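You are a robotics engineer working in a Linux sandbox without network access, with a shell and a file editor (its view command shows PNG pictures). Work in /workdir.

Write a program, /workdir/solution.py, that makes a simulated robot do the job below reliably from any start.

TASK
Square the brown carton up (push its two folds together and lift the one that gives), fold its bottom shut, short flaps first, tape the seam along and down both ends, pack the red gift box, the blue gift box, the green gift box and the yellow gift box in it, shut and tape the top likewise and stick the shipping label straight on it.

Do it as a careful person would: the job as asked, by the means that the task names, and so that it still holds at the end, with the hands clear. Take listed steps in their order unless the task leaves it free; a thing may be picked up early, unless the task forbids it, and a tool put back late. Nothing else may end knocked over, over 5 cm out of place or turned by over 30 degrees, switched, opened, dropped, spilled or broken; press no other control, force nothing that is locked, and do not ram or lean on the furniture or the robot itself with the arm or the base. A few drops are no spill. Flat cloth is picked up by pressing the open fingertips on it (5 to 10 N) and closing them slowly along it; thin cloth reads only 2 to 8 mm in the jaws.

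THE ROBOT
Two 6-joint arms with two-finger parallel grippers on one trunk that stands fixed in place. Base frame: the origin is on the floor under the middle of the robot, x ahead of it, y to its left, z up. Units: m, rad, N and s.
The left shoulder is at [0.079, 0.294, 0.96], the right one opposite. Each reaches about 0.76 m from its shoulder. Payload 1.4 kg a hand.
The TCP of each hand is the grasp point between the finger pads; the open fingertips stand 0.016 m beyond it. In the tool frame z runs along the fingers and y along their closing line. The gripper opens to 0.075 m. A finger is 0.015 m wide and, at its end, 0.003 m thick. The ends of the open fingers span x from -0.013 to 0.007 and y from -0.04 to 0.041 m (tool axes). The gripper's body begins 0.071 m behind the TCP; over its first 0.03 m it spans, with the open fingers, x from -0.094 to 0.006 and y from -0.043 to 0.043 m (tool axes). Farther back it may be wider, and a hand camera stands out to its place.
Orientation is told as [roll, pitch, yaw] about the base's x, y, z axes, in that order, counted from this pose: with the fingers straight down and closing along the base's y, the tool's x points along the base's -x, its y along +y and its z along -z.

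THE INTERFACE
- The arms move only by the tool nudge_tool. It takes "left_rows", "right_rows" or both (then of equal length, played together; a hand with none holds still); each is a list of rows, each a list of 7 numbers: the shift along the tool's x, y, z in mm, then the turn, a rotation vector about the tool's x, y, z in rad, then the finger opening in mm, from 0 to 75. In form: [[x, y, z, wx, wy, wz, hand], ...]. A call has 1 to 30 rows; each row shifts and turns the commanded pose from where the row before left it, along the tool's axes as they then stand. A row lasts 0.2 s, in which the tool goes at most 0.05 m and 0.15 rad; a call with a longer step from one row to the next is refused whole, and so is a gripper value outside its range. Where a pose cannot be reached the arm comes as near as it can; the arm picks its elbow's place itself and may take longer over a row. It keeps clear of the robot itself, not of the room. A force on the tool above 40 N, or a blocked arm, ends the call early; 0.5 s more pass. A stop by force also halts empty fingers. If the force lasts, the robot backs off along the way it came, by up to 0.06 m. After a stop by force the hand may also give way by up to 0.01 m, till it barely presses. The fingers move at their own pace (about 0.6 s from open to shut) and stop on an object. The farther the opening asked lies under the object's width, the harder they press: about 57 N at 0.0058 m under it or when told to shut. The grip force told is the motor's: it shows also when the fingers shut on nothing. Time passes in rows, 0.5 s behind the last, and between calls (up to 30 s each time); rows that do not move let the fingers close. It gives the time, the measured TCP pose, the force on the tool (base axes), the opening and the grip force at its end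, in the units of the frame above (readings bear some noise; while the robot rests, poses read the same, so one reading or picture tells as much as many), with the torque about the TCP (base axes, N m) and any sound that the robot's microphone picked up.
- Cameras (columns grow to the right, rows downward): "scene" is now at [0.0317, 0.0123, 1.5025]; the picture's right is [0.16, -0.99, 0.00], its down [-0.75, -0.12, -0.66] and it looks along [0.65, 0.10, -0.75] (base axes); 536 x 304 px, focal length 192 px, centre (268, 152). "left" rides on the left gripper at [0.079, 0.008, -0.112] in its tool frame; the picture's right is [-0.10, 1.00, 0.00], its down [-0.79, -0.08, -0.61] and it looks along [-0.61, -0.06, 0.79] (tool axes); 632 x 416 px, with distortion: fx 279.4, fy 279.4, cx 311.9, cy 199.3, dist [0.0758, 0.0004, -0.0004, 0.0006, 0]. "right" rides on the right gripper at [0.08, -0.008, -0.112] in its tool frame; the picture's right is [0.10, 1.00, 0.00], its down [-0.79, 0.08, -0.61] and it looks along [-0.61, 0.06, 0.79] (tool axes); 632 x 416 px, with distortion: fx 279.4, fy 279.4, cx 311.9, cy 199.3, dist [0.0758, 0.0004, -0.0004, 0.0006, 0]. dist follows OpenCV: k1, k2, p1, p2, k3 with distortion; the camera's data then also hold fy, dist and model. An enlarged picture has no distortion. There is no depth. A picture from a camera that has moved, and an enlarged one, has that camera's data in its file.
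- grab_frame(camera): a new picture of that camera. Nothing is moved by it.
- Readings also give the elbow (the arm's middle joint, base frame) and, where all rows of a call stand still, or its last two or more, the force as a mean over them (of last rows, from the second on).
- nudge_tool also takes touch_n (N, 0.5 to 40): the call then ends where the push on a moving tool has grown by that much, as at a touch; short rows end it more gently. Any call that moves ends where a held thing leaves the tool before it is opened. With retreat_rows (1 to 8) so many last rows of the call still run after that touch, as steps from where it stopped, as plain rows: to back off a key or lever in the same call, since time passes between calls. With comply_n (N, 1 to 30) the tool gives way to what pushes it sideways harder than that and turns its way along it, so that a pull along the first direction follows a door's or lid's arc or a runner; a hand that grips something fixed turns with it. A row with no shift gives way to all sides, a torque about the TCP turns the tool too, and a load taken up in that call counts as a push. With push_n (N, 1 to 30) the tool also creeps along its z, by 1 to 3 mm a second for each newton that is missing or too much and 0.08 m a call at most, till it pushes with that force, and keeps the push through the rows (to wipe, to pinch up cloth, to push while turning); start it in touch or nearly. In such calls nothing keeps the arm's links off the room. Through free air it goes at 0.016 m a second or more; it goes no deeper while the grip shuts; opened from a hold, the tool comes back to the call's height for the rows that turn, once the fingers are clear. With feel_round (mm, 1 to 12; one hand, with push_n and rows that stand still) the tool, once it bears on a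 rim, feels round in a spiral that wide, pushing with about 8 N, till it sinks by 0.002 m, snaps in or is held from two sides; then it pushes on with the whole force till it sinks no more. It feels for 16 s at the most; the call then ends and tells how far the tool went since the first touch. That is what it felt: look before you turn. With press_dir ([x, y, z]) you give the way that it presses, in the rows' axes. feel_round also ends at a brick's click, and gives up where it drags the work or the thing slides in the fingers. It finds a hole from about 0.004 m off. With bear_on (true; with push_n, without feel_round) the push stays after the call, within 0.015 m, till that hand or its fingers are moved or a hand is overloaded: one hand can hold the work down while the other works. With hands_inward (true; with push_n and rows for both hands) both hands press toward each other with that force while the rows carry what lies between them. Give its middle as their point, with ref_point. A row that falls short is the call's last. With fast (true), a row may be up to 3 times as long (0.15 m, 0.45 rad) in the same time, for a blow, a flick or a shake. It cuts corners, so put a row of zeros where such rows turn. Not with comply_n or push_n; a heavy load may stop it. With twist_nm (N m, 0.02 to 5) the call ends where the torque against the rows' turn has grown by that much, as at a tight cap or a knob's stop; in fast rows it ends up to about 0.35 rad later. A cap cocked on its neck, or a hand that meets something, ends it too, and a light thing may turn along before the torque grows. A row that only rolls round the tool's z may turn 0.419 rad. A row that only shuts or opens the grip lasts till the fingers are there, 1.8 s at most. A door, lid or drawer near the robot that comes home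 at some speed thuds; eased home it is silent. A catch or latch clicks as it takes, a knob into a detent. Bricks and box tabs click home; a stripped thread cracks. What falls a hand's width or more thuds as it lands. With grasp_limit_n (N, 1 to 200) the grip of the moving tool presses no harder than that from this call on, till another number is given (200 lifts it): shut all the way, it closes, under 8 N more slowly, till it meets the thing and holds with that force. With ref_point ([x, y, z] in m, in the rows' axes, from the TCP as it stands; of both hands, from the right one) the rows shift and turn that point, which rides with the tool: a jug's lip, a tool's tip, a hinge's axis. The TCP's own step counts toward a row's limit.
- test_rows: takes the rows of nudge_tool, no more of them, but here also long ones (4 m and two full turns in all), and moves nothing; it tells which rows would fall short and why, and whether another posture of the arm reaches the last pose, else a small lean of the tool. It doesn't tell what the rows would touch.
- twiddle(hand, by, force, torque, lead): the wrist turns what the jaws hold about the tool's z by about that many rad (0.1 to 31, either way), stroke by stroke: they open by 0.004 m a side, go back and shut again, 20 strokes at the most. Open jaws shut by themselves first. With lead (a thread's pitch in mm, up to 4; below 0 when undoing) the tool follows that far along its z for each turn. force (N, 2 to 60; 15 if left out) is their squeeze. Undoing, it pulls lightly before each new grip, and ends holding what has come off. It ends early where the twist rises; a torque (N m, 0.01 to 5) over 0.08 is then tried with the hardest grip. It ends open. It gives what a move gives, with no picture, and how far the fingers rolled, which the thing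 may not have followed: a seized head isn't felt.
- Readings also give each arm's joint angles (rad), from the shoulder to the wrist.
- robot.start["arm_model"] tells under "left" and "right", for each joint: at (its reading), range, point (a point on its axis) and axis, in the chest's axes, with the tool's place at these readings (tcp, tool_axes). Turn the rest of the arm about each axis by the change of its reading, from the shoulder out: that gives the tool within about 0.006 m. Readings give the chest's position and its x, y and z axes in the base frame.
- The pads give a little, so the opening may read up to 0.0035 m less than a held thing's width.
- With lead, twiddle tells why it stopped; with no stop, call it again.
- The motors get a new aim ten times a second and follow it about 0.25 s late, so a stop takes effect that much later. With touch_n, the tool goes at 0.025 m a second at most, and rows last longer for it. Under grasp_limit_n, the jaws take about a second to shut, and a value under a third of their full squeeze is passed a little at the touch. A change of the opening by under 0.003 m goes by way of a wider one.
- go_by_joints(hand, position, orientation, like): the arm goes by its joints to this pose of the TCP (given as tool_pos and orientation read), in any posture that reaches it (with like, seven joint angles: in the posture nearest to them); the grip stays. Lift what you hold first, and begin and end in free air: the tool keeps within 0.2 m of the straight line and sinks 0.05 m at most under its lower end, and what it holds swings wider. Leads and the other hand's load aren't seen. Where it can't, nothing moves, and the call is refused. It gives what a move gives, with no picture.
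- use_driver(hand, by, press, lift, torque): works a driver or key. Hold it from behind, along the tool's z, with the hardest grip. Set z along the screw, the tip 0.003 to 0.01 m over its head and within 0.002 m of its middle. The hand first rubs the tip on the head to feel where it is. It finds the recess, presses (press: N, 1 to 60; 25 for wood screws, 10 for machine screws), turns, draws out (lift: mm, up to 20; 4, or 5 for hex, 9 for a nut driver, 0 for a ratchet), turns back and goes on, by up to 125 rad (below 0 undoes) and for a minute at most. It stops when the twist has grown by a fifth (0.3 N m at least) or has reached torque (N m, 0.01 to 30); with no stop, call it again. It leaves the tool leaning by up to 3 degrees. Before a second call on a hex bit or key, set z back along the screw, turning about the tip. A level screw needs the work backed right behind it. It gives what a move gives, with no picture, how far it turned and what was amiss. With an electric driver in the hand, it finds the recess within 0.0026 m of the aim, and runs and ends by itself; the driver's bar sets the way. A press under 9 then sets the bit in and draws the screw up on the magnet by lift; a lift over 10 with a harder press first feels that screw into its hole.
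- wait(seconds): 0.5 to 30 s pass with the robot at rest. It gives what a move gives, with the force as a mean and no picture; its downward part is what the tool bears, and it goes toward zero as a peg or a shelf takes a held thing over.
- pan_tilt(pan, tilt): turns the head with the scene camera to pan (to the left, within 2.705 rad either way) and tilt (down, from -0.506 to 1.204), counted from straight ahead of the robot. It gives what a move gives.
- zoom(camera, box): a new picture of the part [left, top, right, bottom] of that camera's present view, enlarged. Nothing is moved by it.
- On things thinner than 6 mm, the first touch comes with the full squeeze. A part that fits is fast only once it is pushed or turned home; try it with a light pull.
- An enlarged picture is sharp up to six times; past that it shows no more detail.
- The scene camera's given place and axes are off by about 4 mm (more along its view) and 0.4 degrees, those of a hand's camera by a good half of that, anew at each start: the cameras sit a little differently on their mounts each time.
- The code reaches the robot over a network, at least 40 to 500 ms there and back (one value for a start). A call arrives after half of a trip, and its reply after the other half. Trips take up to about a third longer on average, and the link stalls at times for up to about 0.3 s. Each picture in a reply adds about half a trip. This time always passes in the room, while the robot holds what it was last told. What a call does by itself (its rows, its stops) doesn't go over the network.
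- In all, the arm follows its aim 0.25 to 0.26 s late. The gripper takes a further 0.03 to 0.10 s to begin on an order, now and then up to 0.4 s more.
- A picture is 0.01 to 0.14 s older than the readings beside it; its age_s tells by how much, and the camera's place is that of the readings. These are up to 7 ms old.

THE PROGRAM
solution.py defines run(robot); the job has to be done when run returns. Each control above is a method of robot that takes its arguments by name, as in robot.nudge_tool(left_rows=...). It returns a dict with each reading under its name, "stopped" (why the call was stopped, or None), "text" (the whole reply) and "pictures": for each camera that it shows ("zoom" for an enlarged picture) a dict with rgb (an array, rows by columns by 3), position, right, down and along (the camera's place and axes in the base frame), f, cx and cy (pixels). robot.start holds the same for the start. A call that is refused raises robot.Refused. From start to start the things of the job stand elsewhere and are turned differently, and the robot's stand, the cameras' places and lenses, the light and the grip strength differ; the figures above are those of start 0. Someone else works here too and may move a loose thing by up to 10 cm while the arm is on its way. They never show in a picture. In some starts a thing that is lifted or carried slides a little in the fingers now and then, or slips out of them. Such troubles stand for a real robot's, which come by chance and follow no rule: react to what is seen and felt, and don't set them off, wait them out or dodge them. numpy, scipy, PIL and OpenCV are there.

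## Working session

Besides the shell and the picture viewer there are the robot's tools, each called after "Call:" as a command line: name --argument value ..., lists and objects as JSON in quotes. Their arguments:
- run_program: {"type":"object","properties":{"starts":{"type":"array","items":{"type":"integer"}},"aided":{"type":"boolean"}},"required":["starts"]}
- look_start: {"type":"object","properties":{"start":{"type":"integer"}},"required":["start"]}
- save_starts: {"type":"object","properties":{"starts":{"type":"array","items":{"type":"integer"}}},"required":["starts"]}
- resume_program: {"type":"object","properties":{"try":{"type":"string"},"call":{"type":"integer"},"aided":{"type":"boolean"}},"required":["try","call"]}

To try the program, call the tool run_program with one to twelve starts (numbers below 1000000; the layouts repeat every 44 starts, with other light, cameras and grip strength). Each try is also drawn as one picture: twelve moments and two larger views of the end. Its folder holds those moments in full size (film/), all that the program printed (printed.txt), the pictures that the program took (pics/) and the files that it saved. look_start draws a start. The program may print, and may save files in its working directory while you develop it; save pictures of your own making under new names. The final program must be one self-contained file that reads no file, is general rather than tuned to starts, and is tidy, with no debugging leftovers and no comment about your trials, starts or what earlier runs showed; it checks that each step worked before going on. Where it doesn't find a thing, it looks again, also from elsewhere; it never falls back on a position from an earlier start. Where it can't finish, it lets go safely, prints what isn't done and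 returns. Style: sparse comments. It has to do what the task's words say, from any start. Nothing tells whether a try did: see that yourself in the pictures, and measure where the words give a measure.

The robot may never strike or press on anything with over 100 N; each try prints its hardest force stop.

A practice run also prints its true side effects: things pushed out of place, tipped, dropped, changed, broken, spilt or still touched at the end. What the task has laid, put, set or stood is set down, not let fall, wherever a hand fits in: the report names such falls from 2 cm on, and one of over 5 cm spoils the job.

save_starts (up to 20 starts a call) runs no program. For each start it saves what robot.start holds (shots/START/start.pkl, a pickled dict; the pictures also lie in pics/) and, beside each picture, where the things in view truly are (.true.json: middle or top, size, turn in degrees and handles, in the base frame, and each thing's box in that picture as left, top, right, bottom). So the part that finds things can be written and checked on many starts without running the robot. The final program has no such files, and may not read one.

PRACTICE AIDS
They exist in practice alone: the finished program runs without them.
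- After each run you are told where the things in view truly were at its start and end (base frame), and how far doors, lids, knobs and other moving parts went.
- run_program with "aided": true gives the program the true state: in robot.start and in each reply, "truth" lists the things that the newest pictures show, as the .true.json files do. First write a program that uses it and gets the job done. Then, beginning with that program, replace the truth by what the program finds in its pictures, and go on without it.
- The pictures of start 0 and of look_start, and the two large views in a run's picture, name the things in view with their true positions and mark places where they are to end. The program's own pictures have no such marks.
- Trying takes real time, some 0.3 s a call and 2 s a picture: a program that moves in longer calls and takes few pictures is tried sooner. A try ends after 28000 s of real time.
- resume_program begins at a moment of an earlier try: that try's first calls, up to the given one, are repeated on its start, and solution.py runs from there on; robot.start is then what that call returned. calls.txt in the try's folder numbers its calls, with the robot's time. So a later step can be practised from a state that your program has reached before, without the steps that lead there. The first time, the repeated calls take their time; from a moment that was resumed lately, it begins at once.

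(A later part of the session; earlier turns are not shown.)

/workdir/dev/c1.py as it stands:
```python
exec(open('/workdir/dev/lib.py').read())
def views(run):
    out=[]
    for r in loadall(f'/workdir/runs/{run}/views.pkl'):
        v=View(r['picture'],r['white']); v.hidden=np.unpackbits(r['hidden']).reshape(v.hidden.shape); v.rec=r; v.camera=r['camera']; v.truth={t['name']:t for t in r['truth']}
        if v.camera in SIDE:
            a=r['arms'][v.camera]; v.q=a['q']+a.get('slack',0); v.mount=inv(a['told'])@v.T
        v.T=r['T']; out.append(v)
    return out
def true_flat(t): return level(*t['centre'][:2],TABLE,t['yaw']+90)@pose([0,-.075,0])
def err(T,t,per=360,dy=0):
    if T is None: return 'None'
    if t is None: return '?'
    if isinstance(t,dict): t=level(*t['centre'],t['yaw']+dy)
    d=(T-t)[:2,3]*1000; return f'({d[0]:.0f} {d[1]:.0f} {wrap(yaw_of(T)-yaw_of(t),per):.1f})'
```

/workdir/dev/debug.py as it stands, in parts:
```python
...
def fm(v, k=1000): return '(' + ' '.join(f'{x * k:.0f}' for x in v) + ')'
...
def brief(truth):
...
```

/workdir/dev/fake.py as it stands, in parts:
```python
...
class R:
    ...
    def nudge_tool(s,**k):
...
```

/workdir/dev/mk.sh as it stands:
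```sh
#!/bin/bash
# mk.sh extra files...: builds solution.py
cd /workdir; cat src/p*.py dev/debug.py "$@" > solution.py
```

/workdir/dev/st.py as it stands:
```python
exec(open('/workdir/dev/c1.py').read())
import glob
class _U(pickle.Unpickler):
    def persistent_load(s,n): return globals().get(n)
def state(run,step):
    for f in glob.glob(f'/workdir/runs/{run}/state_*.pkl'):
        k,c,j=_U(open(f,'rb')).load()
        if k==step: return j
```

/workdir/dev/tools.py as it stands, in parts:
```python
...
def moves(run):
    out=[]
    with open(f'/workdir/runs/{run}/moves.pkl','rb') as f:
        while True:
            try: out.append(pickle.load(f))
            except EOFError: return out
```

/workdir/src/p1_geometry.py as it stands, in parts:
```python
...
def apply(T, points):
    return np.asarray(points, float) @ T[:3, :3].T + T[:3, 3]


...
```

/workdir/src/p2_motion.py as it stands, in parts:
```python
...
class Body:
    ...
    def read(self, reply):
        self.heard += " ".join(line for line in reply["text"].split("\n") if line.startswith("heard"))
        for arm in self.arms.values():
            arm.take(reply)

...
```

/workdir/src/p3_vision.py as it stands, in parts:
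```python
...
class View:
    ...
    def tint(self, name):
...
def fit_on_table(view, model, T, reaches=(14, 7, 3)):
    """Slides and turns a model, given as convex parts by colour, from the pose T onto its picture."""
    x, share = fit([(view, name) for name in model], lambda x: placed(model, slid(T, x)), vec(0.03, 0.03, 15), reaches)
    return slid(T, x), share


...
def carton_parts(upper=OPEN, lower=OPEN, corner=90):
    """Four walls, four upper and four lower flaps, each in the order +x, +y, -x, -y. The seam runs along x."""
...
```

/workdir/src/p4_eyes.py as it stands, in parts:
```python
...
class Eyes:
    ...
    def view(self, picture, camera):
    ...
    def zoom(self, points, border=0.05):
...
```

```bash
cd /workdir; awk '/overbend/,/^== 5/' runs/055_start11/notes.txt | cut -c1-190 | head -40; echo; grep -B8 -A8 FAILED runs/055_start14/notes.txt | cut -c1-200
```

```text
 #143 overbend:1221 l(369 353 926) e(3 -1 -4) F(1 0 -2) w0 B(373 155 819) y91 t90 w91
 #144 overbend:1222 l(369 164 918) e(-1 -2 -4) F(4 0 0) w0 r(374 101 873) e(2 7 8) F(-3 -3 3) w11 B(372 187 811) y91 t90 w117
 #145 overbend:1223 l(368 179 872) e(-2 -3 5) F(-0 1 6) w0 B(372 198 807) y93 t89 w124
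 #146 overbend:1224 r(374 -68 877) e(-0 -2 -3) F(3 -0 -1) w11 B(372 199 806) y93 t89 w124
 #147 overbend:1225 l(367 202 852) e(-2 -11 15) F(0 1 9) w0 B(372 209 797) y93 t90 w135
 #148 overbend:1226 l(370 136 924) e(-1 1 -5) F(-0 -0 -2) w0 B(374 149 819) y92 t90 w91
 #149 park:898 l(347 358 1162) e(2 -2 -3) F(1 0 3) w0 r(345 -361 1163) e(-0 -1 -1) F(1 0 2) w11 B(374 149 819) y92 t90 w91
   box True (371 144 818) 92 c90 (1 2 1 0) | B(374 149 819) y92 t90 w91
== 3 stand it bottom up @151 298s
 #152 push_box:1249 l(360 280 782) e(-7 -2 -3) F(0 0 2) w0 B(374 149 819) y92 t90 w91
 #153 push_box:1250 l(368 174 785) e(-2 -4 0) F(3 1 -1) w0 B(375 51 802) y92 t90 w58
 #154 push_box:1251 l(368 206 804) e(-1 -2 -1) F(-0 -2 -1) w0 B(375 51 802) y92 t90 w58
 #155 park:898 l(344 359 1163) e(-1 -1 -1) F(1 -0 2) w0 B(375 58 799) y92 t90 w58
   box True (359 65 818) 91 c76 (1 20 1 0) | B(375 58 799) y92 t90 w58
 #157 roll:1288 l(354 217 816) e(-3 -2 -2) F(-1 1 2) w55 r(360 -95 811) e(-1 -6 -7) F(-2 -1 2) w55 B(398 86 776) y86 t90 w22
 #158 roll:1289 l(354 182 816) e(-4 1 -3) F(0 1 2) w55 r(363 -54 817) e(2 -2 -2) F(-1 -2 3) w55 B(411 125 768) y84 t90 w18
 #159 roll:1290 l(337 155 828) e(-20 -26 9) F(1 1 2) w55 r(342 -19 828) e(-18 33 9) F(-1 -1 -2) w55 B(406 128 770) y90 t90 w20
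 #160 roll:1291 l(375 124 901) e(6 -34 15) F(-5 -2 -0) w55 r(371 -40 904) e(1 35 17) F(-4 1 0) w55 B(406 132 789) y89 t90 w37
 #161 roll:1292 l(372 127 883) e(2 -31 14) F(-0 0 0) w55 r(366 -46 885) e(-4 28 17) F(-0 -0 2) w55 B(405 133 783) y87 t96 w37
 #162 roll:1293 l(370 135 863) e(-0 -22 6) F(1 0 2) w55 r(368 -60 865) e(-2 17 8) F(1 1 1) w55 B(405 133 783) y87 t96 w37
 #163 roll:1294 l(368 146 860) e(-2 -11 -1) F(-1 -1 -0) w55 r(369 -72 861) e(-1 5 -0) F(0 1 -1) w55 B(404 135 781) y87 t97 w36
 #164 roll:1295 l(370 193 858) e(-0 -0 -3) F(-3 -2 1) w55 r(371 -111 857) e(1 3 -4) F(-3 0 0) w55 B(407 150 780) y90 t90 w37
   box True (334 90 861) 90 c89 (-9 20 6 -2) | B(407 150 781) y90 t90 w37
== 4 fold the bottom's short flaps @166 340s
 #167 park:898 l(346 358 1163) e(1 -2 -2) F(1 0 3) w55 r(344 -357 1162) e(-1 3 -3) F(1 0 2) w55 B(408 149 763) y93 t90 w37
   box True (334 90 861) 90 c88 (-9 20 7 -2) | B(408 149 763) y93 t90 w37
 #174 crease_short_flaps:1350 l(334 262 956) e(-0 -0 -2) F(-0 -0 1) w0 r(332 -85 954) e(-1 -3 -4) F(-4 -0 -2) w0 B(407 148 789) y90 t90 w37
 #176 crease_short_flaps:1352 l(336 223 957) e(1 1 -1) F(2 2 1) w0 r(330 -42 953) e(-3 0 -5) F(-2 -1 -0) w0 B(405 145 783) y87 t96 w37
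 #177 crease_short_flaps:1353 l(336 167 945) e(2 -1 -1) F(2 1 1) w0 r(331 11 942) e(-3 -2 -4) F(-2 -2 -1) w0 B(407 144 789) y89 t90 w37
 #179 crease_short_flaps:1354 l(334 168 857) e(-0 -0 -3) F(-1 0 2) w0 r(331 11 856) e(-2 -1 -4) F(1 2 0) w0 B(407 144 789) y89 t90 w37
 #180 crease_short_flaps:1355 l(335 161 937) e(1 0 -3) F(0 -1 -2) w0 r(333 18 935) e(-0 -2 -4) F(2 2 2) w0 B(407 144 789) y89 t90 w37
 #181 crease_short_flaps:1356 l(334 239 998) e(-0 -1 -1) F(-2 -2 -2) w0 r(336 -60 996) e(2 -0 -3) F(0 1 -2) w0 B(405 145 783) y87 t96 w37
 #182 park:898 l(346 358 1162) e(1 -2 -2) F(1 0 1) w0 r(345 -358 1163) e(-0 2 -2) F(0 0 -2) w0 B(408 149 763) y93 t90 w37
   box True (334 90 861) 90 c87 (78 20 78 -2) | B(408 149 763) y93 t90 w37
== 5 turn the bottom's seam toward the robot @189 388s

 #87 pick:1042 l(247 195 788) e(-1 1 -1) F(1 -0 2) w75 B(325 -88 735) y62 t99 w2
 #88 pick:1043 l(244 196 757) e(-4 2 -2) F(-1 0 -1) w75 B(325 -88 735) y62 t99 w2
 #89 pick:1045 l(244 195 757) e(-4 2 -2) F(-0 1 1) w58 B(325 -88 735) y62 t99 w2
 #90 pick:1048 l(250 194 809) e(1 0 -2) F(0 0 -4) w58 B(325 -88 735) y62 t99 w2
 #91 shift:1069 l(547 511 800) e(-3 -2 -11) F(-5 -3 -2) w58 
 #92 put:1055 l(544 510 764) e(-6 -3 5) F(1 2 10) w57 
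 #93 put:1056 l(544 510 763) e(-6 -3 6) F(-0 0 10) w57 
   > stopped in row 2 (left hand): the force on the tool passed its limit at 40 N (the readings are from after the stop); the commanded pose is now the measured one
FAILED make room Trouble('a move was stopped (stopped in row 2 (left hand): the force on the tool passed its limit at 40 N (the readings are from after the stop); the commanded pose is now the measure
 #98 withdraw:1784 l(542 509 748) e(-0 -0 -0) F(-1 -0 -0) w75 
 #99 withdraw:1784 r(340 -364 1183) e(-0 0 0) F(-1 1 -2) w75 
 #100 withdraw:1787 l(535 508 806) e(3 -2 0) F(-0 -2 -1) w75 
 #101 park:898 l(346 361 1171) e(1 1 7) F(1 0 -1) w75 
 #102 pick:1034 l(247 196 827) e(-2 2 -2) F(-1 1 2) w75 B(325 -88 735) y62 t99 w2
 #105 park:898 l(346 359 1163) e(1 -1 -2) F(-0 -0 -2) w75 
   found red gift box (545 504 756) 2
   found red gift box (544 504 756) 2
```

```bash
cd /workdir; for r in runs/05[1-5]_start*; do echo -n "${r#runs/} "; awk '/raise_fold/{a=$0} /overbend/{if(!d){match(a,/r\([^)]*\) e\([^)]*\)/); s=substr(a,RSTART,RLENGTH); match(a,/B.*/); t=substr(a,RSTART); match($0,/B.*/); print s,t,"|",substr($0,RSTART); d=1}} END{if(!d)print ""}' $r/notes.txt; done | grep "r(" | sed 's/ t[0-9]*//g'; grep -A5 "^== 3" runs/055_start16/notes.txt | cut -c1-150
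```

```text
051_start0 r(428 -109 886) e(1 4 10) B(433 7 820) y89 w91 | B(433 8 819) y89 w91
051_start11 r(383 37 889) e(4 3 13) B(380 156 820) y92 w91 | B(380 156 819) y92 w91
051_start13 r(393 -92 885) e(1 3 9) B(402 26 820) y86 w90 | B(402 26 818) y86 w89
051_start16 r(402 56 891) e(4 6 15) B(397 172 821) y92 w93 | B(397 173 819) y91 w93
051_start17 r(427 -117 886) e(-1 3 10) B(429 -3 821) y90 w92 | B(429 -2 819) y90 w92
051_start18 r(427 -111 888) e(-3 3 12) B(430 -0 820) y90 w92 | B(431 0 819) y90 w92
051_start2 r(427 -29 889) e(-1 1 13) B(440 85 820) y87 w90 | B(440 86 819) y87 w90
051_start3 r(429 -104 888) e(-3 10 12) B(429 13 820) y92 w93 | B(429 15 819) y92 w94
051_start4 r(423 -116 886) e(-3 3 10) B(422 -4 821) y90 w92 | B(423 -3 819) y90 w92
051_start5 r(427 -101 886) e(-2 1 10) B(430 13 820) y91 w92 | B(430 14 819) y91 w92
051_start7 r(431 -38 890) e(0 2 14) B(438 80 820) y89 w91 | B(438 81 819) y90 w91
051_start8 r(430 -34 888) e(2 5 12) B(432 77 820) y88 w92 | B(432 78 819) y89 w92
052_start13 r(405 -86 885) e(2 6 9) B(406 28 820) y90 w93 | B(406 30 819) y90 w94
052_start16 r(405 36 892) e(6 3 16) B(398 154 820) y91 w91 | B(398 155 819) y91 w92
052_start17 r(418 -107 886) e(-1 5 10) B(421 6 821) y89 w93 | B(421 7 820) y89 w94
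052_start4 r(411 -109 885) e(-2 5 9) B(415 2 821) y88 w92 | B(415 3 819) y88 w92
053_start1 r(412 -104 888) e(-3 7 12) B(418 6 822) y90 w94 | B(418 8 820) y90 w94
053_start10 r(419 -98 887) e(-1 5 11) B(436 16 820) y88 w92 | B(436 17 819) y88 w92
053_start12 r(421 -110 889) e(-1 3 13) B(422 5 820) y93 w91 | B(423 5 819) y93 w91
053_start14 r(421 -105 887) e(-2 5 11) B(430 10 820) y90 w92 | B(430 11 819) y90 w92
053_start15 r(421 -118 887) e(-2 4 11) B(427 -1 820) y93 w91 | B(428 0 819) y93 w91
053_start16 r(404 51 892) e(5 6 16) B(398 168 821) y91 w94 | B(397 168 819) y91 w93
053_start17 r(418 -106 886) e(-1 5 10) B(423 8 821) y88 w92 | B(423 9 819) y88 w92
053_start19 r(421 -110 887) e(-3 3 11) B(430 6 821) y91 w92 | B(430 7 819) y91 w92
053_start6 r(426 -114 890) e(1 5 14) B(428 1 820) y90 w91 | B(428 2 819) y90 w90
053_start9 r(417 -109 888) e(-1 4 12) B(418 6 820) y90 w92 | B(418 7 819) y90 w92
054_start12 r(422 -113 889) e(1 3 13) B(424 3 821) y92 w91 | B(425 4 819) y92 w91
054_start14 r(411 -103 888) e(-2 3 12) B(428 13 820) y86 w91 | B(428 14 819) y86 w91
054_start19 r(419 -99 886) e(-1 4 10) B(426 17 821) y91 w92 | B(426 17 819) y91 w92
054_start6 r(426 -114 890) e(1 5 14) B(426 1 820) y90 w91 | B(426 1 819) y90 w91
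055_start1 r(416 -106 889) e(-4 6 13) B(421 5 821) y91 w93 | B(421 6 820) y91 w93
055_start10 r(418 -99 887) e(-1 5 11) B(436 16 820) y88 w92 | B(436 17 819) y88 w92
055_start11 r(377 35 888) e(5 3 12) B(374 154 820) y92 w91 | B(373 155 819) y91 w91
055_start12 r(420 -113 889) e(-1 1 13) B(423 3 820) y92 w91 | B(423 4 819) y92 w90
055_start13 r(402 -87 885) e(1 2 9) B(405 28 820) y89 w91 | B(404 29 819) y89 w91
055_start14 r(408 -83 894) e(-4 6 18) B(425 22 820) y88 w91 | B(426 23 819) y87 w91
055_start16 r(404 50 892) e(6 3 16) B(396 167 820) y92 w92 | B(396 168 819) y92 w91
055_start17 r(417 -107 886) e(-2 4 10) B(423 8 821) y89 w92 | B(423 8 819) y89 w92
055_start18 r(415 -121 888) e(-3 3 12) B(416 -9 820) y91 w91 | B(423 -22 777) y93 w32
055_start19 r(424 -111 887) e(-2 2 11) B(429 5 820) y92 w91 | B(429 6 819) y93 w91
055_start3 r(418 -105 887) e(-1 6 11) B(420 14 820) y90 w91 | B(420 15 819) y90 w91
055_start9 r(414 -107 887) e(-2 7 11) B(420 6 820) y89 w94 | B(420 7 819) y89 w94
== 3 stand it bottom up @177 326s
 #178 push_box:1249 l(391 299 782) e(-5 1 -3) F(0 -0 2) w0 B(397 163 819) y92 t90 w90
 #179 push_box:1250 l(399 175 785) e(-0 -3 0) F(3 1 -0) w0 B(401 52 813) y92 t90 w74
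 #180 push_box:1251 l(401 205 805) e(3 -3 0) F(0 -0 -2) w0 B(401 52 813) y92 t90 w74
 #181 park:898 l(347 358 1165) e(2 -2 0) F(1 -1 2) w0 B(402 51 808) y93 t90 w74
   box True (400 50 818) 92 c74 (-4 2 0 0) | B(402 51 808) y93 t90 w74
```

```bash
cd /workdir; cat src/p3_vision.py; sed -n '1,135p' src/p4_eyes.py
```

```text
# ---------------------------------------------------------------- vision

TINTS = {"card": (29, 14, 0.2), "tape": (31, 11, 0.55), "red": (-4, 16, 0.3), "yellow": (53, 11, 0.3),
         "green": (138, 40, 0.22), "blue": (221, 20, 0.33)}


def white_of(rgb):
    pixels = rgb[::4, ::4].reshape(-1, 3).astype(float)
    pixels = pixels[(pixels.min(1) > 0.68 * pixels.max(1)) & (pixels.max(1) < 250) & (pixels.mean(1) > 60)]
    return np.median(pixels / pixels.mean(1, keepdims=True), 0) if len(pixels) > 50 else np.ones(3)


def sample(image, px):
    return map_coordinates(image, [px[..., 1] - 0.5, px[..., 0] - 0.5], order=1, mode="nearest", output=float)


def fill(image, px, value=1):
    hull = cv2.convexHull(np.clip(px, -3000, 3000).astype(np.float32))
    cv2.fillConvexPoly(image, np.round((hull - 0.5) * 8).astype(np.int32), value, shift=3)


def patches(mask):
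    found = cv2.findContours(mask, cv2.RETR_EXTERNAL, cv2.CHAIN_APPROX_NONE)[0]
    return [contour for contour in sorted(found, key=cv2.contourArea, reverse=True) if len(contour) > 11]


class View:
    """A picture without distortion or colour cast, with its camera and the pixels that the arms hide."""

    def __init__(self, picture, white):
        R = Rotation.from_matrix(np.column_stack([picture[k] for k in ("right", "down", "along")])).as_matrix()
        self.T = pose(picture["position"], R)
        self.focal, self.centre = vec(picture["f"], picture.get("fy", picture["f"])), vec(picture["cx"], picture["cy"])
        self.rgb = (picture["rgb"] / white).astype(np.float32)
        self.hidden = self.blank()
        if "dist" in picture:
            K = np.array([[self.focal[0], 0, self.centre[0]], [0, self.focal[1], self.centre[1]], [0, 0, 1]])
            grid = cv2.initUndistortRectifyMap(K, vec(*picture["dist"]), None, K, self.rgb.shape[1::-1], cv2.CV_32FC1)
            self.rgb = cv2.remap(self.rgb, *grid, cv2.INTER_LINEAR, borderMode=cv2.BORDER_REPLICATE)
            self.hidden = cv2.remap(self.hidden, *grid, cv2.INTER_NEAREST, borderValue=1)
        self.rgb = cv2.GaussianBlur(self.rgb, (0, 0), 0.6)

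    def blank(self):
        return np.zeros(self.rgb.shape[:2], np.uint8)

    def project(self, points):
        p = apply(inv(self.T), points)
        return p[..., :2] / np.maximum(p[..., 2:], 0.01) * self.focal + self.centre

    def on_level(self, px, z):
        xy = (np.asarray(px, float) - self.centre) / self.focal
        ray = np.concatenate([xy, np.ones_like(xy[..., :1])], -1) @ self.T[:3, :3].T
        return self.T[:3, 3] + ray * (z - self.T[2, 3]) / np.minimum(ray[..., 2:], -0.01)

    def shows(self, px):
        return (px > 8).all(-1) & (px < vec(*self.rgb.shape[1::-1]) - 8).all(-1) & (sample(self.hidden, px) == 0)

    def hide(self, spheres):
        for p, radius, px in zip(apply(inv(self.T), spheres[:, :3]), spheres[:, 3], self.project(spheres[:, :3])):
            if p[2] > 0.04:
                cv2.circle(self.hidden, (int(px[0]), int(px[1])), int(self.focal[0] * (radius + 0.004) / p[2]), 1, -1)

    def tint(self, name):
        *manner, colour = name.split()
        hue, saturation, value = cv2.split(cv2.cvtColor(self.rgb, cv2.COLOR_RGB2HSV))
        if colour == "paper":
            mask = (saturation < 0.2) & (value > np.percentile(value, (50, 99.7)).mean())
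        else:
            middle, spread, least = TINTS[colour]
            saturation *= 1 + 0.8 * ("faint" in manner)
            mask = (abs(wrap(hue - middle)) < spread) & (saturation > least) & (saturation * value > (22 if colour == "blue" else 12))
        if "lit" in manner and mask.any():
            mask &= value > 0.62 * np.median(value[mask])
        mask = mask.astype(np.uint8)
        if "whole" in manner:
            for contour in patches(cv2.dilate(mask, None, iterations=3)):
                cv2.fillConvexPoly(mask, cv2.convexHull(contour), 1)
            mask = cv2.erode(mask, None, iterations=3)
        return mask

    def blobs(self, name, z, least=1):
        """The patches of a colour, largest first, each as its outline on the level z."""
        mask = cv2.morphologyEx(self.tint(name), cv2.MORPH_OPEN, cv2.getStructuringElement(cv2.MORPH_ELLIPSE, (least, least)))
        return [self.on_level(contour[:, 0] + 0.5, z) for contour in patches(mask)]

    def cover(self, parts):
        image = self.blank()
        for part in parts:
            fill(image, self.project(part))
        return image

    def outline(self, parts):
        """Visible points on the outline of convex parts, as weights of their corners, with outward normals."""
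        corners = np.concatenate(parts)
        px, weights, normals, first = self.project(corners), [], [], 0
        for part in parts:
            ring = first + cv2.convexHull(px[first:first + len(part)].astype(np.float32), returnPoints=False)[:, 0]
            first += len(part)
            for i, j in zip(ring, np.roll(ring, -1)):
                n = min(int(norm(px[j] - px[i]) / 6 + 0.4), 60)
                for t in (np.arange(n) + 0.5) / max(n, 1):
                    weights.append(np.bincount([i, j], [1 - t, t], len(corners)))
                    normals.append(unit(px[j] - px[i])[::-1] * [1, -1])
        weights, normals = np.reshape(weights, (-1, len(corners))), np.reshape(normals, (-1, 2))
        at = self.project(weights @ corners)
        cover = self.cover(parts)
        keep = self.shows(at) & (sample(cover, at + 2 * normals) + sample(cover, at + 6 * normals) < 0.5)
        return weights[keep], normals[keep], at[keep]

    def match(self, parts, mask, reach):
        """Pairs outline points with the nearest place where the colour ends."""
        weights, normals, at = self.outline(parts)
        steps = np.arange(-reach - 3, reach + 3.1, 0.25)
        lines = at[:, None] + normals[:, None] * steps[:, None]
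        inside = sample(mask, lines)
        colour = np.stack([sample(self.rgb[..., k], lines) for k in range(3)], -1)
        change = norm(colour[:, 9:-15] - colour[:, 15:-9], axis=-1) * (inside[:, :-24] - inside[:, 24:] > 0.5)
        change *= self.shows(lines[:, 24:]) * (1 - 0.3 * (steps[12:-12] / (reach + 6)) ** 2)
        found = change.max(1) > 6
        return weights[found], normals[found], (at + normals * steps[12 + change.argmax(1), None])[found], len(at)


def fit(targets, shape, spread, reaches=(14, 7, 3)):
    """Fits x so that, for each (view, colour) of targets, the convex parts in shape(x) end where that colour does.

    Gives x and the share of the outlines that agrees."""
    x, masks = np.zeros(len(spread)), [view.tint(name) for view, name in targets]

    def misses(x):
        return np.concatenate([np.sum((view.project(w @ np.concatenate(parts)) - to) * n, 1)
                               for (view, _), parts, (w, n, to, _) in zip(targets, shape(x), pairs)])

    def cost(x):
        off = misses(x) / scale
        return np.r_[np.sign(off) * np.sqrt(np.log1p(off * off)) * 0.4, x / spread]

    for reach in reaches:
        scale = reach / 3
        pairs = [view.match(parts, mask, reach) for (view, _), parts, mask in zip(targets, shape(x), masks)]
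        x = least_squares(cost, x, x_scale=spread, max_nfev=12).x
    return x, np.sum(abs(misses(x)) < 2) / max(sum(p[3] for p in pairs), 20)


def fit_on_table(view, model, T, reaches=(14, 7, 3)):
    """Slides and turns a model, given as convex parts by colour, from the pose T onto its picture."""
    x, share = fit([(view, name) for name in model], lambda x: placed(model, slid(T, x)), vec(0.03, 0.03, 15), reaches)
    return slid(T, x), share


def placed(model, T):
    return [[apply(T, part) for part in parts] for parts in model.values()]


def rectangle(points, z):
    """Pose (x along the longer side) and size of the least rectangle round level points."""
    (x, y), (a, b), yaw = cv2.minAreaRect(points[:, :2].astype(np.float32))
    return level(x, y, z, wrap(yaw + 90 * (a < b), 180)), vec(max(a, b), min(a, b))


# ---------------------------------------------------------------- shapes

BOARD, FLAP = 0.0035, 0.0755
HALF = vec(0.11, 0.075)
HINGE = (0.042, 0.0455)
GIFT = vec(0.08, 0.056, 0.032)
GIFT_BLOCK = block(-GIFT / 2, GIFT / 2)
COLOURS = ("red", "blue", "green", "yellow")
LABEL = block((-0.057, -0.038, 0), (0.057, 0.038, 0))
LABEL_HEIGHT, PINCH = TABLE + 0.075, vec(-0.042, 0, 0)
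FEEDER = block((-0.057, -0.06, -0.075), (0.085, 0.06, 0))
GUN_HEIGHT = TABLE + 0.029
ROLL, ROLLER = vec(0.037, 0.0085, 0.024), vec(0.1415, -0.0505, 0)
HANDLE = block((-0.151, -0.0285, -0.0135), (-0.023, -0.0075, 0.0135))
GUN = {"red": [HANDLE], "card": [drum(*ROLL[:2], 0.054, -ROLL[2], ROLL[2])]}
TAPE_RUN = np.array([[x, y, z] for x, y in ((0.085, 0.005), (0.133, -0.059), (0.15, -0.045)) for z in (-ROLL[2], ROLL[2])])
GUN_BLOCKS = np.array([HANDLE, block((-0.03, -0.046, -0.029), (0.091, 0.063, 0.029)), block((0.09, -0.063, -0.029), (0.155, -0.02, 0.029))])
FLAT_BLOCK = block((-0.122, -0.185, 0), (0.122, 0.185, 0.03))
OPEN, SPRUNG, SHUT = vec(0, 0, 0, 0), vec(89, 52, 89, 52), vec(90, 90, 90, 90)


def carton_parts(upper=OPEN, lower=OPEN, corner=90):
    """Four walls, four upper and four lower flaps, each in the order +x, +y, -x, -y. The seam runs along x."""
    slant = HALF[1] * vec(cos(corner), sin(corner), 0)
    walls, flaps = [], {1: [], -1: []}
    for k, (middle, along) in enumerate(((HALF[0] * X, slant), (slant, -X), (-HALF[0] * X, -slant), (-slant, X))):
        frame, half, hinge = pose(middle, axes(Z, along)) @ pose(-BOARD / 2 * Y), HALF[1 - k % 2], HINGE[k % 2]
        walls.append(apply(frame, block((-half, -BOARD / 2, -hinge), (half, BOARD / 2, hinge))))
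        for end, angles in ((1, upper), (-1, lower)):
            flap = block((0.003 - half, -BOARD / 2, 0), (half - 0.003, BOARD / 2, end * FLAP))
            flaps[end].append(apply(frame @ pose(end * hinge * Z, rot(X, -end * angles[k])), flap))
    return np.array(walls + flaps[1] + flaps[-1])


def sheet(half, y0, z0, y1, z1):
    return np.array([[x, y, z] for x in (-half, half) for y, z in ((y0, z0), (y1, z1))]) / 1000


# The upper faces of the flat carton, from the table under its middle; its slots lie toward +y.
FLAT = np.array([sheet(121.5, -182, 12.3, 32, 12.3), sheet(45.5, -185, 12.3, 35, 12.3), sheet(118, 32, 12.3, 182, 7),
                 sheet(42, 35, 12.3, 185, 7), sheet(121.5, 32, 3.5, 182, 3.5)])


# ---------------------------------------------------------------- finding things

def best(fits, least):
    T, share = max(fits, key=lambda found: found[1], default=(None, 0))
    return T if share >= least else None


def near_robot(p):
    return 0.1 < p[0] < 0.9 and abs(p[1]) < 0.75


def flat_in(view):
    fits = []
    for blob in view.blobs("card", TABLE + 0.008, 15)[:4]:
        T, size = rectangle(blob, TABLE)
        if size[0] > 0.3 and 0.17 < size[1] < 0.4:
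            T = slid(T, (0, 0, 90))
            fits.append(fit_on_table(view, {"lit card": FLAT}, T))
    T = best(fits, 0.3)
    if T is None:
        return None

    def slots(T):
        lines = [[(x, y, 0.012) for x in (-0.11, -0.09, -0.07, 0.07, 0.09, 0.11)] for y in np.linspace(0.02, 0.05, 31)]
        light = sample(view.rgb[..., 0], view.project(apply(T, lines))).mean(1)
        return light.min() / np.median(light)

    return best([fit_on_table(view, {"lit card": FLAT}, min(T, slid(T, (0, 0, 180)), key=slots))], 0.45)


def carton_in(view, T, upper, lower):
    """The squared carton near the pose T: its pose, its corner angle and the angles of its upper flaps."""
    def tried(T):
        shape = lambda x: [apply(slid(T, x), carton_parts(upper + x[4:], lower, 90 + x[3]))]
        x, share = fit([(view, "card")], shape, vec(0.03, 0.03, 15, 8, 6, 6, 6, 6), (30, 16, 8, 4))
        return (slid(T, x), 90 + x[3], upper + x[4:]), share

    fits = [tried(T)]
    if fits[0][1] < 0.75:
        for blob in view.blobs("card", T[2, 3], 15)[:1]:
            model = view.on_level(patches(view.cover(apply(T, carton_parts(upper, lower))))[0][:, 0], T[2, 3])
            fits += [tried(slid(T, (*(blob.mean(0) - model.mean(0))[:2], a))) for a in (0, -20, 20)]
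    return best(fits, 0.55)


def gift_in(view, colour, floor=TABLE, where=lambda T: True):
    fits = []
    for name in ("whole " + colour, "whole faint " + colour):
        for blob in view.blobs(name, floor + GIFT[2] / 2)[:5]:
            T, size = rectangle(blob, floor + GIFT[2] / 2)
            if 0.05 < size[0] < 0.15 and 0.03 < size[1] < 0.12 and near_robot(T[:3, 3]) and where(T):
                reach = np.clip(0.014 * view.focal[0] / apart(T, view.T)[0], 4, 24)
                fits += [fit_on_table(view, {name: [GIFT_BLOCK]}, slid(T, (0, 0, a)), (reach, reach, reach / 2, 3)) for a in (0, 45, 90, 135)]
    return best(fits, 0.55)


def gun_in(view):
    fits, red = [], [rectangle(blob, GUN_HEIGHT) for blob in view.blobs("red", GUN_HEIGHT + ROLL[2])[:8]]
    for (hub, size), (handle, length) in itertools.permutations(red, 2):
        d = (hub - handle)[:3, 3]
        if 0.06 < size[1] <= size[0] < 0.09 and length[0] > 0.09 and 0.1 < norm(d) < 0.18:
            T = level(*hub[:3, 3], deg(np.arctan2(d[1], d[0])) - 8) @ pose(-ROLL * [1, 1, 0])
            fits.append(fit_on_table(view, GUN, T))
    return best(fits, 0.35)


def held_gun_in(view, T, grasp):
    """The gun near the pose T. It may have slid between the pads or turned about them."""
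    model = {"red": GUN["red"], "card": GUN["card"], "tape": GUN["card"] + [drum(*ROLLER[:2], 0.0125, -ROLL[2], ROLL[2]), TAPE_RUN]}

    def tried(angle):
        moved = lambda x: T @ pose(grasp, rot(Y, angle)) @ small(x) @ pose(-grasp)
        x, share = fit([(view, name) for name in model], lambda x: placed(model, moved(x)), vec(0.004, 0.001, 0.003, 0.01, 0.04, 0.007), (16, 12, 7, 3))
        return moved(x), share - 0.002 * abs(angle)

    return best(map(tried, range(-16, 17, 4)), 0.2)


def label_in(view, z=LABEL_HEIGHT):
    def barcode(T):
        return sample(view.rgb[..., 1], view.project(apply(T, grid((-0.044, -0.028), (-0.022, 0.022))))).mean()

    fits = []
    for blob in view.blobs("paper", z)[:10]:
        T, size = rectangle(blob, z)
        if norm(size - [0.114, 0.076]) < 0.03:
            fits.append(fit_on_table(view, {"whole paper": [LABEL]}, min(T, slid(T, (0, 0, 180)), key=barcode), (7, 3)))
    return best(fits, 0.6)


def held_label_in(view, T):
    """The label as it droops from the fingers: the pose near T that it would have if it stood out level."""
    def moved(x):
        return T @ pose(PINCH) @ level(*x[:2], 0, x[2]) @ pose(-PINCH)

    def tried(droop):
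        def shape(x):
            slopes = 22 + x[3] + (droop + x[4]) * vec(0, 0, 0.6, 0.9, 1)
            spine = PINCH + np.cumsum(vec(-0.015, 0.0285, 0.0285, 0.0285, 0.0285)[:, None] * np.column_stack([cos(slopes), 0 * slopes, -sin(slopes)]), 0)
            return [[apply(moved(x), [p + y * Y for p in spine[k:k + 2] for y in (-0.038, 0.038)]) for k in range(4)]]

        x, share = fit([(view, "whole paper")], shape, vec(0.008, 0.012, 10, 5, 10), (40, 24, 12, 5, 3))
        return moved(x), share

    return best(map(tried, (0, 20, 40)), 0.4)


def leaflet_in(view, known):
    """The leaflet as a list of at most one block. Its drawings are the only brown that belongs to no known thing."""
    drawings = [blob for blob in view.blobs("card", TABLE, 3) if 0.5 < blob[:, 0].min() < 1.2 and abs(blob[:, 1].mean()) < 0.5
                and room(blob.mean(0)[None], known) > 0.05]
    if len(drawings) < 2:
        return []
    x, y, _ = np.concatenate(drawings).T
    return [apply(pose([x.min() - 0.035, y.mean(), TABLE], rot(Y, 25)), block((0, -0.26, 0), (0.05, 0.26, 0.3)))]


def table_edges_in(view, things):
    """The x of the table's front edge and the y of its left one, from the long straight steps of light beyond the things on it."""
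    def steps(xs, ys, axis):
        points = np.stack(np.broadcast_arrays(*np.meshgrid(xs, ys, indexing="ij"), TABLE), -1).swapaxes(0, axis)
        light = np.log(5 + sample(view.rgb.mean(2), view.project(points)))
        change = np.pad(np.median(light[4:] - light[:-4], axis=1), 2)
        return change - median_filter(change, 17)

    xs, ys, depth = np.arange(things[:, 0].min() - 0.01, 0.15, -0.003), np.arange(0.42, 0.76, 0.003), np.linspace(0.38, 0.72, 80)
    ahead = abs(steps(xs, np.linspace(-0.55, 0.45, 150), 0))
    sides = steps(depth, ys - TABLE_WIDTH, 1) + 3 * abs(steps(depth, ys, 1))
    return xs[np.argmax(ahead >= min(0.6 * ahead.max(), 0.08))], max(ys[sides.argmax()], things[:, 1].max() + 0.08)


def camera_mount(side):
    s = SIDE[side]
    return pose([0.0795, 0.008 * s, -0.112], axes(vec(-0.61, -0.06 * s, 0.79), vec(-0.1 * s, 1, 0)))
```

```bash
cd /workdir; sed -n '131,135p' runs/055_start18/calls.txt | cut -c1-150; cat > dev/x10.py <<'E'
def run(robot):
    def loadall(f):
        out=[]; f=open(f,'rb')
        try:
            while True: out.append(pickle.load(f))
        except EOFError: return out
    m=[m for m in loadall('/workdir/runs/055_start18/moves.pkl') if m['call']==133][0]
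    rows=m['rows']['left']
    def show(r): print(round(r['time'],1),fm(r['left_tool_pos']),fm(r['left_wrist_force'],1),fm(r['right_tool_pos']),fm(r['right_wrist_force'],1),brief(r['truth']),[fm(t['centre']) for t in r['truth'] if t['name']=='brown carton'])
    show(robot.start); robot.grab_frame(camera='right'); robot.zoom(camera='scene',box=[200,110,400,230])
    for k in range(len(rows)):
        show(robot.nudge_tool(left_rows=rows[k:k+1]))
E
bash dev/mk.sh dev/x10.py
```

```text
131 218.0 s nudge_tool
132 220.6 s nudge_tool
133 224.2 s nudge_tool
134 227.4 s nudge_tool
135 229.8 s nudge_tool
```

Call:
resume_program --try "055_start18" --call 132 --aided true

```text
start 18: the program ran to its end; ended at 233 s after 17 calls; force stops 0; side effects: none; picture: runs/056_start18/film.png
truly, at the start (base frame, m): brown carton middle [0.439, -0.082, 0.742], turned -66.0 degrees; red gift box middle [0.575, 0.373, 0.756], turned 149.0 degrees; brown carton inside top [0.403, -0.097, 0.818], turned -66.0 degrees; blue gift box middle [0.401, 0.245, 0.756], turned 33.0 degrees; green gift box middle [0.677, 0.068, 0.756], turned 125.0 degrees; yellow gift box middle [0.508, 0.123, 0.756], turned -36.0 degrees; shipping label middle [0.749, -0.417, 0.815], turned -74.0 degrees; brown carton front bottom flap middle [0.362, -0.115, 0.742], turned to 0.0 degrees (shut 90.0, open 0.0); brown carton left bottom flap middle [0.352, -0.082, 0.748], turned to 0.0 degrees (shut 90.0, open 0.0); brown carton back bottom flap middle [0.422, -0.252, 0.751], turned to 0.0 degrees (shut 90.0, open 0.0); brown carton left wall middle [0.425, -0.049, 0.748], turned to 2.0 degrees (shut 90.0, open 0.0); brown carton back wall middle [0.499, -0.219, 0.751],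 turned to 178.0 degrees (shut 90.0, open 0.0); brown carton front top flap middle [0.516, -0.048, 0.742], turned to 0.0 degrees (shut 90.0, open 0.0); brown carton left top flap middle [0.498, -0.017, 0.748], turned to 0.0 degrees (shut 90.0, open 0.0); brown carton back top flap middle [0.576, -0.185, 0.751], turned to 0.0 degrees (shut 90.0, open 0.0); red tape gun middle [0.518, -0.532, 0.769], turned -3.0 degrees
truly, at the end (base frame, m): brown carton middle [0.42, 0.049, 0.742], turned -88.0 degrees; red gift box middle [0.575, 0.373, 0.756], turned 149.0 degrees; brown carton inside top [0.38, 0.048, 0.818], turned -88.0 degrees; blue gift box middle [0.345, 0.411, 0.756], turned 90.0 degrees; green gift box middle [0.467, 0.412, 0.756], turned 89.0 degrees; yellow gift box middle [0.343, 0.309, 0.756], turned -91.0 degrees; shipping label middle [0.749, -0.417, 0.815], turned -74.0 degrees; brown carton back wall middle [0.423, -0.069, 0.837], turned to 142.3 degrees (shut 90.0, open 0.0); brown carton right wall middle [0.425, -0.121, 0.788], turned to 37.7 degrees (shut 90.0, open 0.0); brown carton back bottom flap middle [0.34, -0.072, 0.837], turned to 0.0 degrees (shut 90.0, open 0.0); brown carton back top flap middle [0.507, -0.067, 0.837], turned to 0.0 degrees (shut 90.0, open 0.0); brown carton right bottom flap middle [0.345, -0.123, 0.788], turned to -0.0 degrees (shut 90.0, open 0.0); brown carton right top flap middle [0.505, -0.119, 0.788], turned to -0.0 degrees (shut 90.0, open 0.0); brown carton left wall middle [0.418, 0.101, 0.791], turned to 37.7 degrees (shut 90.0, open 0.0); brown carton left bottom flap middle [0.339, 0.099, 0.791], turned to 0.0 degrees (shut 90.0, open 0.0); brown carton left top flap middle [0.498, 0.103, 0.791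], turned to 0.0 degrees (shut 90.0, open 0.0)
truly, parts that move: brown carton front bottom flap turns from 90 (shut) to 0 (open) degrees: 0 at the start, 0 to 0.1 on the way, 0.1 at the end; brown carton left bottom flap turns from 90 (shut) to 0 (open) degrees: 0 at the start, 0 to 0 on the way, 0 at the end; brown carton back bottom flap turns from 90 (shut) to 0 (open) degrees: 0 at the start, 0 to 0 on the way, 0 at the end; brown carton left wall turns from 90 (shut) to 0 (open) degrees: 2 at the start, 2 to 91.2 on the way, 37.7 at the end; brown carton back wall turns from 90 (shut) to 0 (open) degrees: 178 at the start, 88.8 to 178 on the way, 142.3 at the end; brown carton front top flap turns from 90 (shut) to 0 (open) degrees: 0 at the start, 0 to 0 on the way, 0 at the end; brown carton left top flap turns from 90 (shut) to 0 (open) degrees: 0 at the start, 0 to 0 on the way, 0 at the end; brown carton back top flap turns from 90 (shut) to 0 (open) degrees: 0 at the start, 0 to 0 on the way, 0 at the end
220.6 (408 110 754) (-3 3 15) (414 -131 907) (-3 -3 4) B(416 -9 820) y91 t90 w91 ['(416 -9 743)']
221.7 (408 110 756) (2 -0 9) (415 -131 907) (-4 -2 2) B(416 -9 820) y91 t90 w91 ['(416 -10 743)']
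222.4 (409 112 758) (4 -4 0) (415 -131 907) (-4 -2 2) B(416 -9 820) y91 t90 w91 ['(416 -9 743)']
223.2 (402 121 765) (3 -2 -2) (416 -131 907) (-4 -2 1) B(417 -8 819) y91 t90 w90 ['(417 -7 742)']
224.0 (404 123 779) (1 0 -2) (416 -131 907) (-3 -2 2) B(417 -8 819) y92 t90 w90 ['(417 -7 742)']
224.7 (404 131 796) (0 -0 -2) (416 -131 907) (-4 -1 2) B(418 -7 819) y92 t90 w90 ['(418 -7 742)']
225.7 (407 139 815) (-0 -0 -1) (417 -131 907) (-4 -1 1) B(418 -7 819) y92 t90 w89 ['(418 -6 742)']
226.5 (406 152 823) (0 0 -1) (417 -131 907) (-4 -2 0) B(418 -7 819) y92 t90 w89 ['(418 -6 742)']
227.3 (406 164 834) (1 0 -2) (418 -131 907) (-3 -1 0) B(419 -5 819) y92 t90 w88 ['(419 -3 742)']
228.0 (405 178 842) (0 -0 -2) (420 -131 906) (-3 -1 1) B(420 1 818) y92 t90 w82 ['(420 12 742)']
228.8 (406 192 852) (0 -0 -1) (421 -130 906) (-3 -0 0) B(422 -19 784) y92 t90 w38 ['(420 49 742)']
229.6 (404 205 860) (-1 -0 -1) (421 -130 906) (-2 -1 -0) B(422 -19 784) y92 t90 w38 ['(420 49 742)']
230.3 (406 205 883) (0 -0 -2) (421 -130 906) (-3 -1 0) B(422 -19 784) y92 t90 w38 ['(420 49 742)']
231.1 (407 205 902) (-0 -1 -2) (421 -130 906) (-3 -0 -0) B(422 -19 784) y92 t90 w38 ['(420 49 742)']
231.9 (407 205 923) (-1 -0 -2) (421 -130 906) (-3 -2 -0) B(422 -19 784) y92 t90 w38 ['(420 49 742)']
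232.7 (406 204 942) (-0 0 -1) (421 -130 906) (-3 -0 -0) B(422 -19 784) y92 t90 w38 ['(420 49 742)']
```

```bash
cd /workdir; for r in 051_start11 053_start16; do awk '/^== 3/,/^== 4/' runs/$r/notes.txt | sed 's/ w55//g; s/roll:[0-9]*//' | cut -c1-150; done; cat > dev/c21.py <<'E'
# fit quality of find_box views
exec(open('/workdir/dev/st.py').read())
def overlap(view,parts):
    cover,card=view.cover(parts)>0,view.tint('card')>0; seen=view.hidden==0
    near=cv2.dilate(cover.astype(np.uint8),None,iterations=25)>0
    return (cover&card&seen).sum()/max(1,(cover&seen).sum()), (near&~cover&card&seen).sum()/max(1,(near&~cover&seen).sum())
for run in sys.argv[1:]:
    L=open(f'/workdir/runs/{run}/notes.txt').read().split('\n'); V=[v for v in views(run) if v.camera=='scene']; o=[]
    for step in (3,4,5,6,7,10,11,16,17,18):
        j=state(run,step)
        if j is None or j.box is None: continue
        c=int([l for l in L if l.startswith(f'== {step} ')][0].split('@')[1].split()[0]); v=[v for v in V if v.rec['call']<=c][-1]
        P=carton_parts(j.upper,j.lower,j.corner); sh=fit_on_table(v,{'card':P},j.box,(4,))[1]
        o.append(f'{step}:{sh*100:.0f}/'+'/'.join(f'{x*100:.0f}' for x in overlap(v,apply(j.box,P))))
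    print(run,*o,flush=True)
E
(python3 dev/c21.py 055_start{1,3,9,10,11,12} & python3 dev/c21.py 055_start{13,14,16,17,18,19}; wait)
```

```text
== 3 stand it bottom up @162 312s
 #163  l(364 291 814) e(-8 -3 -4) F(-0 0 1) w56 r(381 -14 810) e(-1 -2 -8) F(-0 -1 2) B(380 146 819) y92 t90 w91
 #164  l(367 256 815) e(-6 -2 -4) F(-1 3 2) w56 r(388 20 819) e(7 -5 1) F(-0 -4 2) B(383 140 818) y94 t90 w84 b[9 2 0 0]
 #165  l(364 249 814) e(-9 -9 -4) F(0 13 -1) w56 r(388 24 821) e(6 -1 2) F(1 -13 1) B(382 141 819) y95 t90 w87 b[12 4 0 0]
 #166  l(368 153 891) e(-3 -10 4) F(-4 10 1) w56 r(376 -69 875) e(5 0 -12) F(-3 -10 -2) B(375 46 880) y90 t175 w88 b[10 2 0 0]
 #167  l(364 154 878) e(-6 -10 10) F(0 9 4) w56 r(372 -70 865) e(1 -0 -4) F(2 -8 3) B(372 47 868) y90 t177 w88 b[11 2 0 0]
 #168  l(369 152 864) e(-1 -4 7) F(2 5 4) w56 r(374 -74 858) e(4 3 1) F(2 -5 5) B(371 43 864) y91 t179 w87 b[12 1 - 0]
 #169  l(368 154 864) e(-2 -3 3) F(-1 2 -0) w56 r(371 -80 859) e(1 -3 -2) F(-1 -2 -2) B(369 39 863) y90 t179 w84 b[9 1 - 0]
 #170  l(368 191 859) e(-2 -2 -2) F(-4 0 1) w56 r(370 -113 861) e(0 0 -0) F(-3 1 0) B(367 34 861) y90 t180 w83
   box True (366 31 861) 92 c83 (2 0 2 1) | B(367 34 861) y90 t180 w83
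== 4 fold the bottom's short flaps @172 336s
== 3 stand it bottom up @181 335s
 #182  l(395 306 814) e(-4 -3 -5) F(-1 -0 2) r(404 0 818) e(2 -2 -2) F(-1 -1 2) B(398 159 819) y91 t90 w90
 #183  l(396 274 813) e(-3 2 -6) F(-0 3 2) r(410 31 823) e(8 -8 4) F(-1 -4 2) B(404 150 818) y92 t90 w83 b[7 2 0 0]
 #184  l(389 263 811) e(-11 -9 -9) F(-3 14 1) r(413 35 825) e(12 -4 6) F(2 -14 1) B(403 148 818) y95 t90 w85 b[6 9 0 0]
 #185  l(401 156 893) e(1 -8 6) F(-4 12 1) r(407 -72 873) e(7 -3 -13) F(-4 -11 -2) B(404 43 878) y89 t172 w88 b[4 5 0 -0]
 #186  l(389 157 882) e(-11 -7 13) F(-0 11 6) w56 r(406 -73 865) e(6 -4 -3) F(2 -9 1) B(396 43 870) y92 t176 w84 b[5 2 0 0]
 #187  l(394 156 868) e(-6 -1 11) F(-0 10 7) r(407 -79 859) e(7 -2 2) F(-1 -6 4) B(397 38 862) y92 t180 w82 b[9 1 0 0]
 #188  l(394 156 866) e(-6 -0 5) F(-1 2 1) r(403 -82 859) e(3 -6 -2) F(-0 -2 -0) B(396 37 861) y92 t180 w82 b[9 1 0 0]
 #189  l(403 193 859) e(3 -1 -2) F(-3 -1 0) r(399 -114 861) e(-1 -1 -0) F(-6 1 1) B(395 34 861) y92 t180 w81
   box True (397 33 861) 93 c81 (2 -1 2 1) | B(395 34 861) y92 t180 w81
== 4 fold the bottom's short flaps @191 359s
055_start13 3:85/99/7 4:92/99/11 5:91/99/9 6:83/98/13 7:82/93/9 10:87/99/11 11:96/99/3 16:96/89/5 17:95/83/6 18:78/89/2
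055_start1 3:93/99/1 4:99/98/2 5:99/99/1 6:97/97/2 7:87/94/0 10:96/98/1 11:100/99/2 16:98/88/0 17:95/82/1 18:85/93/0
055_start3 3:91/99/1 4:94/97/1 5:98/98/0 6:95/95/1 7:83/93/0 10:97/98/1 11:99/98/2 16:97/88/1 17:96/81/1 18:82/90/0
055_start14 3:84/98/7 4:87/98/9 5:91/99/5 6:90/96/8 7:85/94/2 10:92/98/7 11:97/98/2 16:94/88/1 17:95/81/4 18:87/92/0
055_start16 3:94/99/1 4:99/98/4 5:94/98/3 6:98/97/3 7:71/91/0 10:94/98/2 11:100/99/2 16:98/89/1 17:95/82/1 18:77/88/0
055_start9 3:90/99/1 4:96/98/1 5:95/99/0 6:97/97/1 7:84/94/0 10:93/99/1 11:96/98/1 16:98/88/0 17:97/82/1 18:86/92/0
055_start10 3:94/99/2 4:93/98/10 5:93/97/7 6:95/94/5 7:85/93/0 10:95/98/2 11:99/98/2 16:99/88/1 17:96/81/1 18:81/91/0
055_start17 3:88/99/2 4:88/99/10 5:88/99/8 6:95/97/3 7:81/95/0 10:94/99/3 11:98/99/2 16:98/89/1 17:96/83/1 18:81/92/0
055_start18 3:63/88/18 4:54/88/8
055_start11 3:85/99/8 4:62/87/21 5:66/84/8
055_start19 3:89/98/0 4:94/98/8 5:95/98/7 6:93/94/3 7:87/94/0 10:96/98/1 11:93/98/2 16:96/88/1 17:96/81/1 18:85/92/0
055_start12 3:93/99/1 4:96/99/4 5:97/99/3 6:98/97/2 7:86/93/0 10:95/98/1 11:99/99/2 16:97/88/0 17:97/82/1 18:84/91/0
```

```bash
cd /workdir; grep -n "corner" src/p[5-9]*.py | grep -v corners; sed -n '136,210p' src/p4_eyes.py
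```

```text
src/p5_job.py:17:        self.upper, self.lower, self.corner = OPEN, OPEN, 90
src/p5_job.py:69:            self.box, self.corner, flaps = found


def viewpoints(arm, middle, other_arm, count=9):
    """Postures, as unlike each other as may be, in which a hand's camera looks at a point of the table."""
    s, mount, pool = SIDE[arm.side], camera_mount(arm.side), []
    for yaw, lean, pitch, far in itertools.product((-30, 0, 45, 90, 120), (0, 20, 40), (0, 20, 40), (0.26, 0.32, 0.38, 0.44)):
        T = pose(middle, rot(X, -s * lean) @ rot(Y, -pitch) @ rot(Z, -s * yaw) @ DOWN) @ pose(-apply(mount, far * unit([0, -0.25, 1])))
        if arm.margin(T) > 0.12 and (T @ mount)[2, 3] > TABLE + 0.5 * far:
            spheres = arm_balls(arm.side, T, 75)
            x, y, z, r = spheres.T
            if min(z - r) > TABLE + 0.1 and max(x + r) < 0.6 and max(s * y + r) < 0.45 and min(x[:40]) > 0.13 and gap(spheres, other_arm) > 0.06:
                pool.append((arm.joints(T) * [2, 2, 1.5, 1, 1, 0.7], T))
    chosen = pool[:1]
    while len(chosen) < min(count, len(pool)):
        chosen.append(max(pool, key=lambda a: min(norm(a[0] - b[0]) for b in chosen)))
    return [T for _, T in sorted(chosen, key=lambda a: -a[0][5])]


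class Eyes:
    def __init__(self, robot, body):
        self.robot, self.body = robot, body
        self.white = {name: white_of(picture["rgb"]) for name, picture in robot.start["pictures"].items()}
        self.error = {name: np.eye(4) for name in self.white}
        self.scene = None

    def view(self, picture, camera):
        view = View(picture, self.white[camera])
        if camera in SIDE:
            arm = self.body.arms[camera]
            view.q, view.mount = arm.q + arm.slack, inv(arm.told) @ view.T
            view.T = arm.at @ view.mount
        view.T = view.T @ self.error[camera]
        for side, arm in self.body.arms.items():
            view.hide(arm_balls(side, arm.at, arm.width))
        return view

    def look(self, camera="scene"):
        return self.view(self.robot.grab_frame(camera=camera)["pictures"][camera], camera)

    def face(self, pan=0.0, tilt=1.0):
        self.robot.pan_tilt(pan=pan, tilt=tilt)
        self.scene = self.look()

    def zoom(self, points, border=0.05):
        size = vec(*self.scene.rgb.shape[1::-1])
        px = self.scene.project(np.reshape(points, (-1, 1, 3)) + block((-border, -border, 0), (border, border, 0)))
        low, high = px.min((0, 1)), px.max((0, 1))
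        half = size / 2 * np.clip(np.max((high - low) / size), 1 / 6, 1)
        middle = np.clip((low + high) / 2, half, size - half)
        reply = self.robot.zoom(camera="scene", box=[*(middle - half).tolist(), *(middle + half).tolist()])
        return self.view(reply["pictures"]["zoom"], "scene")

    def calibrate_head(self, view, flat):
        """The flat carton's known size tells how the head camera really sits. Gives the carton's pose."""
        spread = vec(0.004, 0.004, 0.008, 0.007, 0.007, 0.007, 0.03, 0.03, 5)
        shape = lambda x: [apply(view.T @ inv(view.T @ small(x)) @ slid(flat, x[6:]), FLAT)]
        x, _ = fit([(view, "lit card")], shape, spread, (5, 3))
        self.error["scene"] = self.error["scene"] @ small(x)
        return slid(flat, x[6:])

    def calibrate_arm(self, arm, views, flat):
        """Finds an arm's joint zeros, base and camera mount from its own pictures of the flat carton."""
        shoulder = pose(SHOULDER[arm.side])
        base = lambda x: shoulder @ small(x[6:]) @ inv(shoulder)
        camera = lambda view, x: base(x) @ fk(arm.side, view.q + x[:6]) @ view.mount @ small(x[12:])
        spread = np.repeat([0.015, 0.04, 0.008, 0.015, 0.0015, 0.003], 3)
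        x, share = fit([(view, "lit card") for view in views],
                       lambda x: [apply(view.T @ inv(camera(view, x)) @ flat, FLAT) for view in views], spread, (40, 30, 16, 8, 4, 3))
        if share > 0.6:
            arm.offset, arm.base, self.error[arm.side] = x[:6], base(x), small(x[12:])
            arm.goal = arm.at
        return share > 0.6
```

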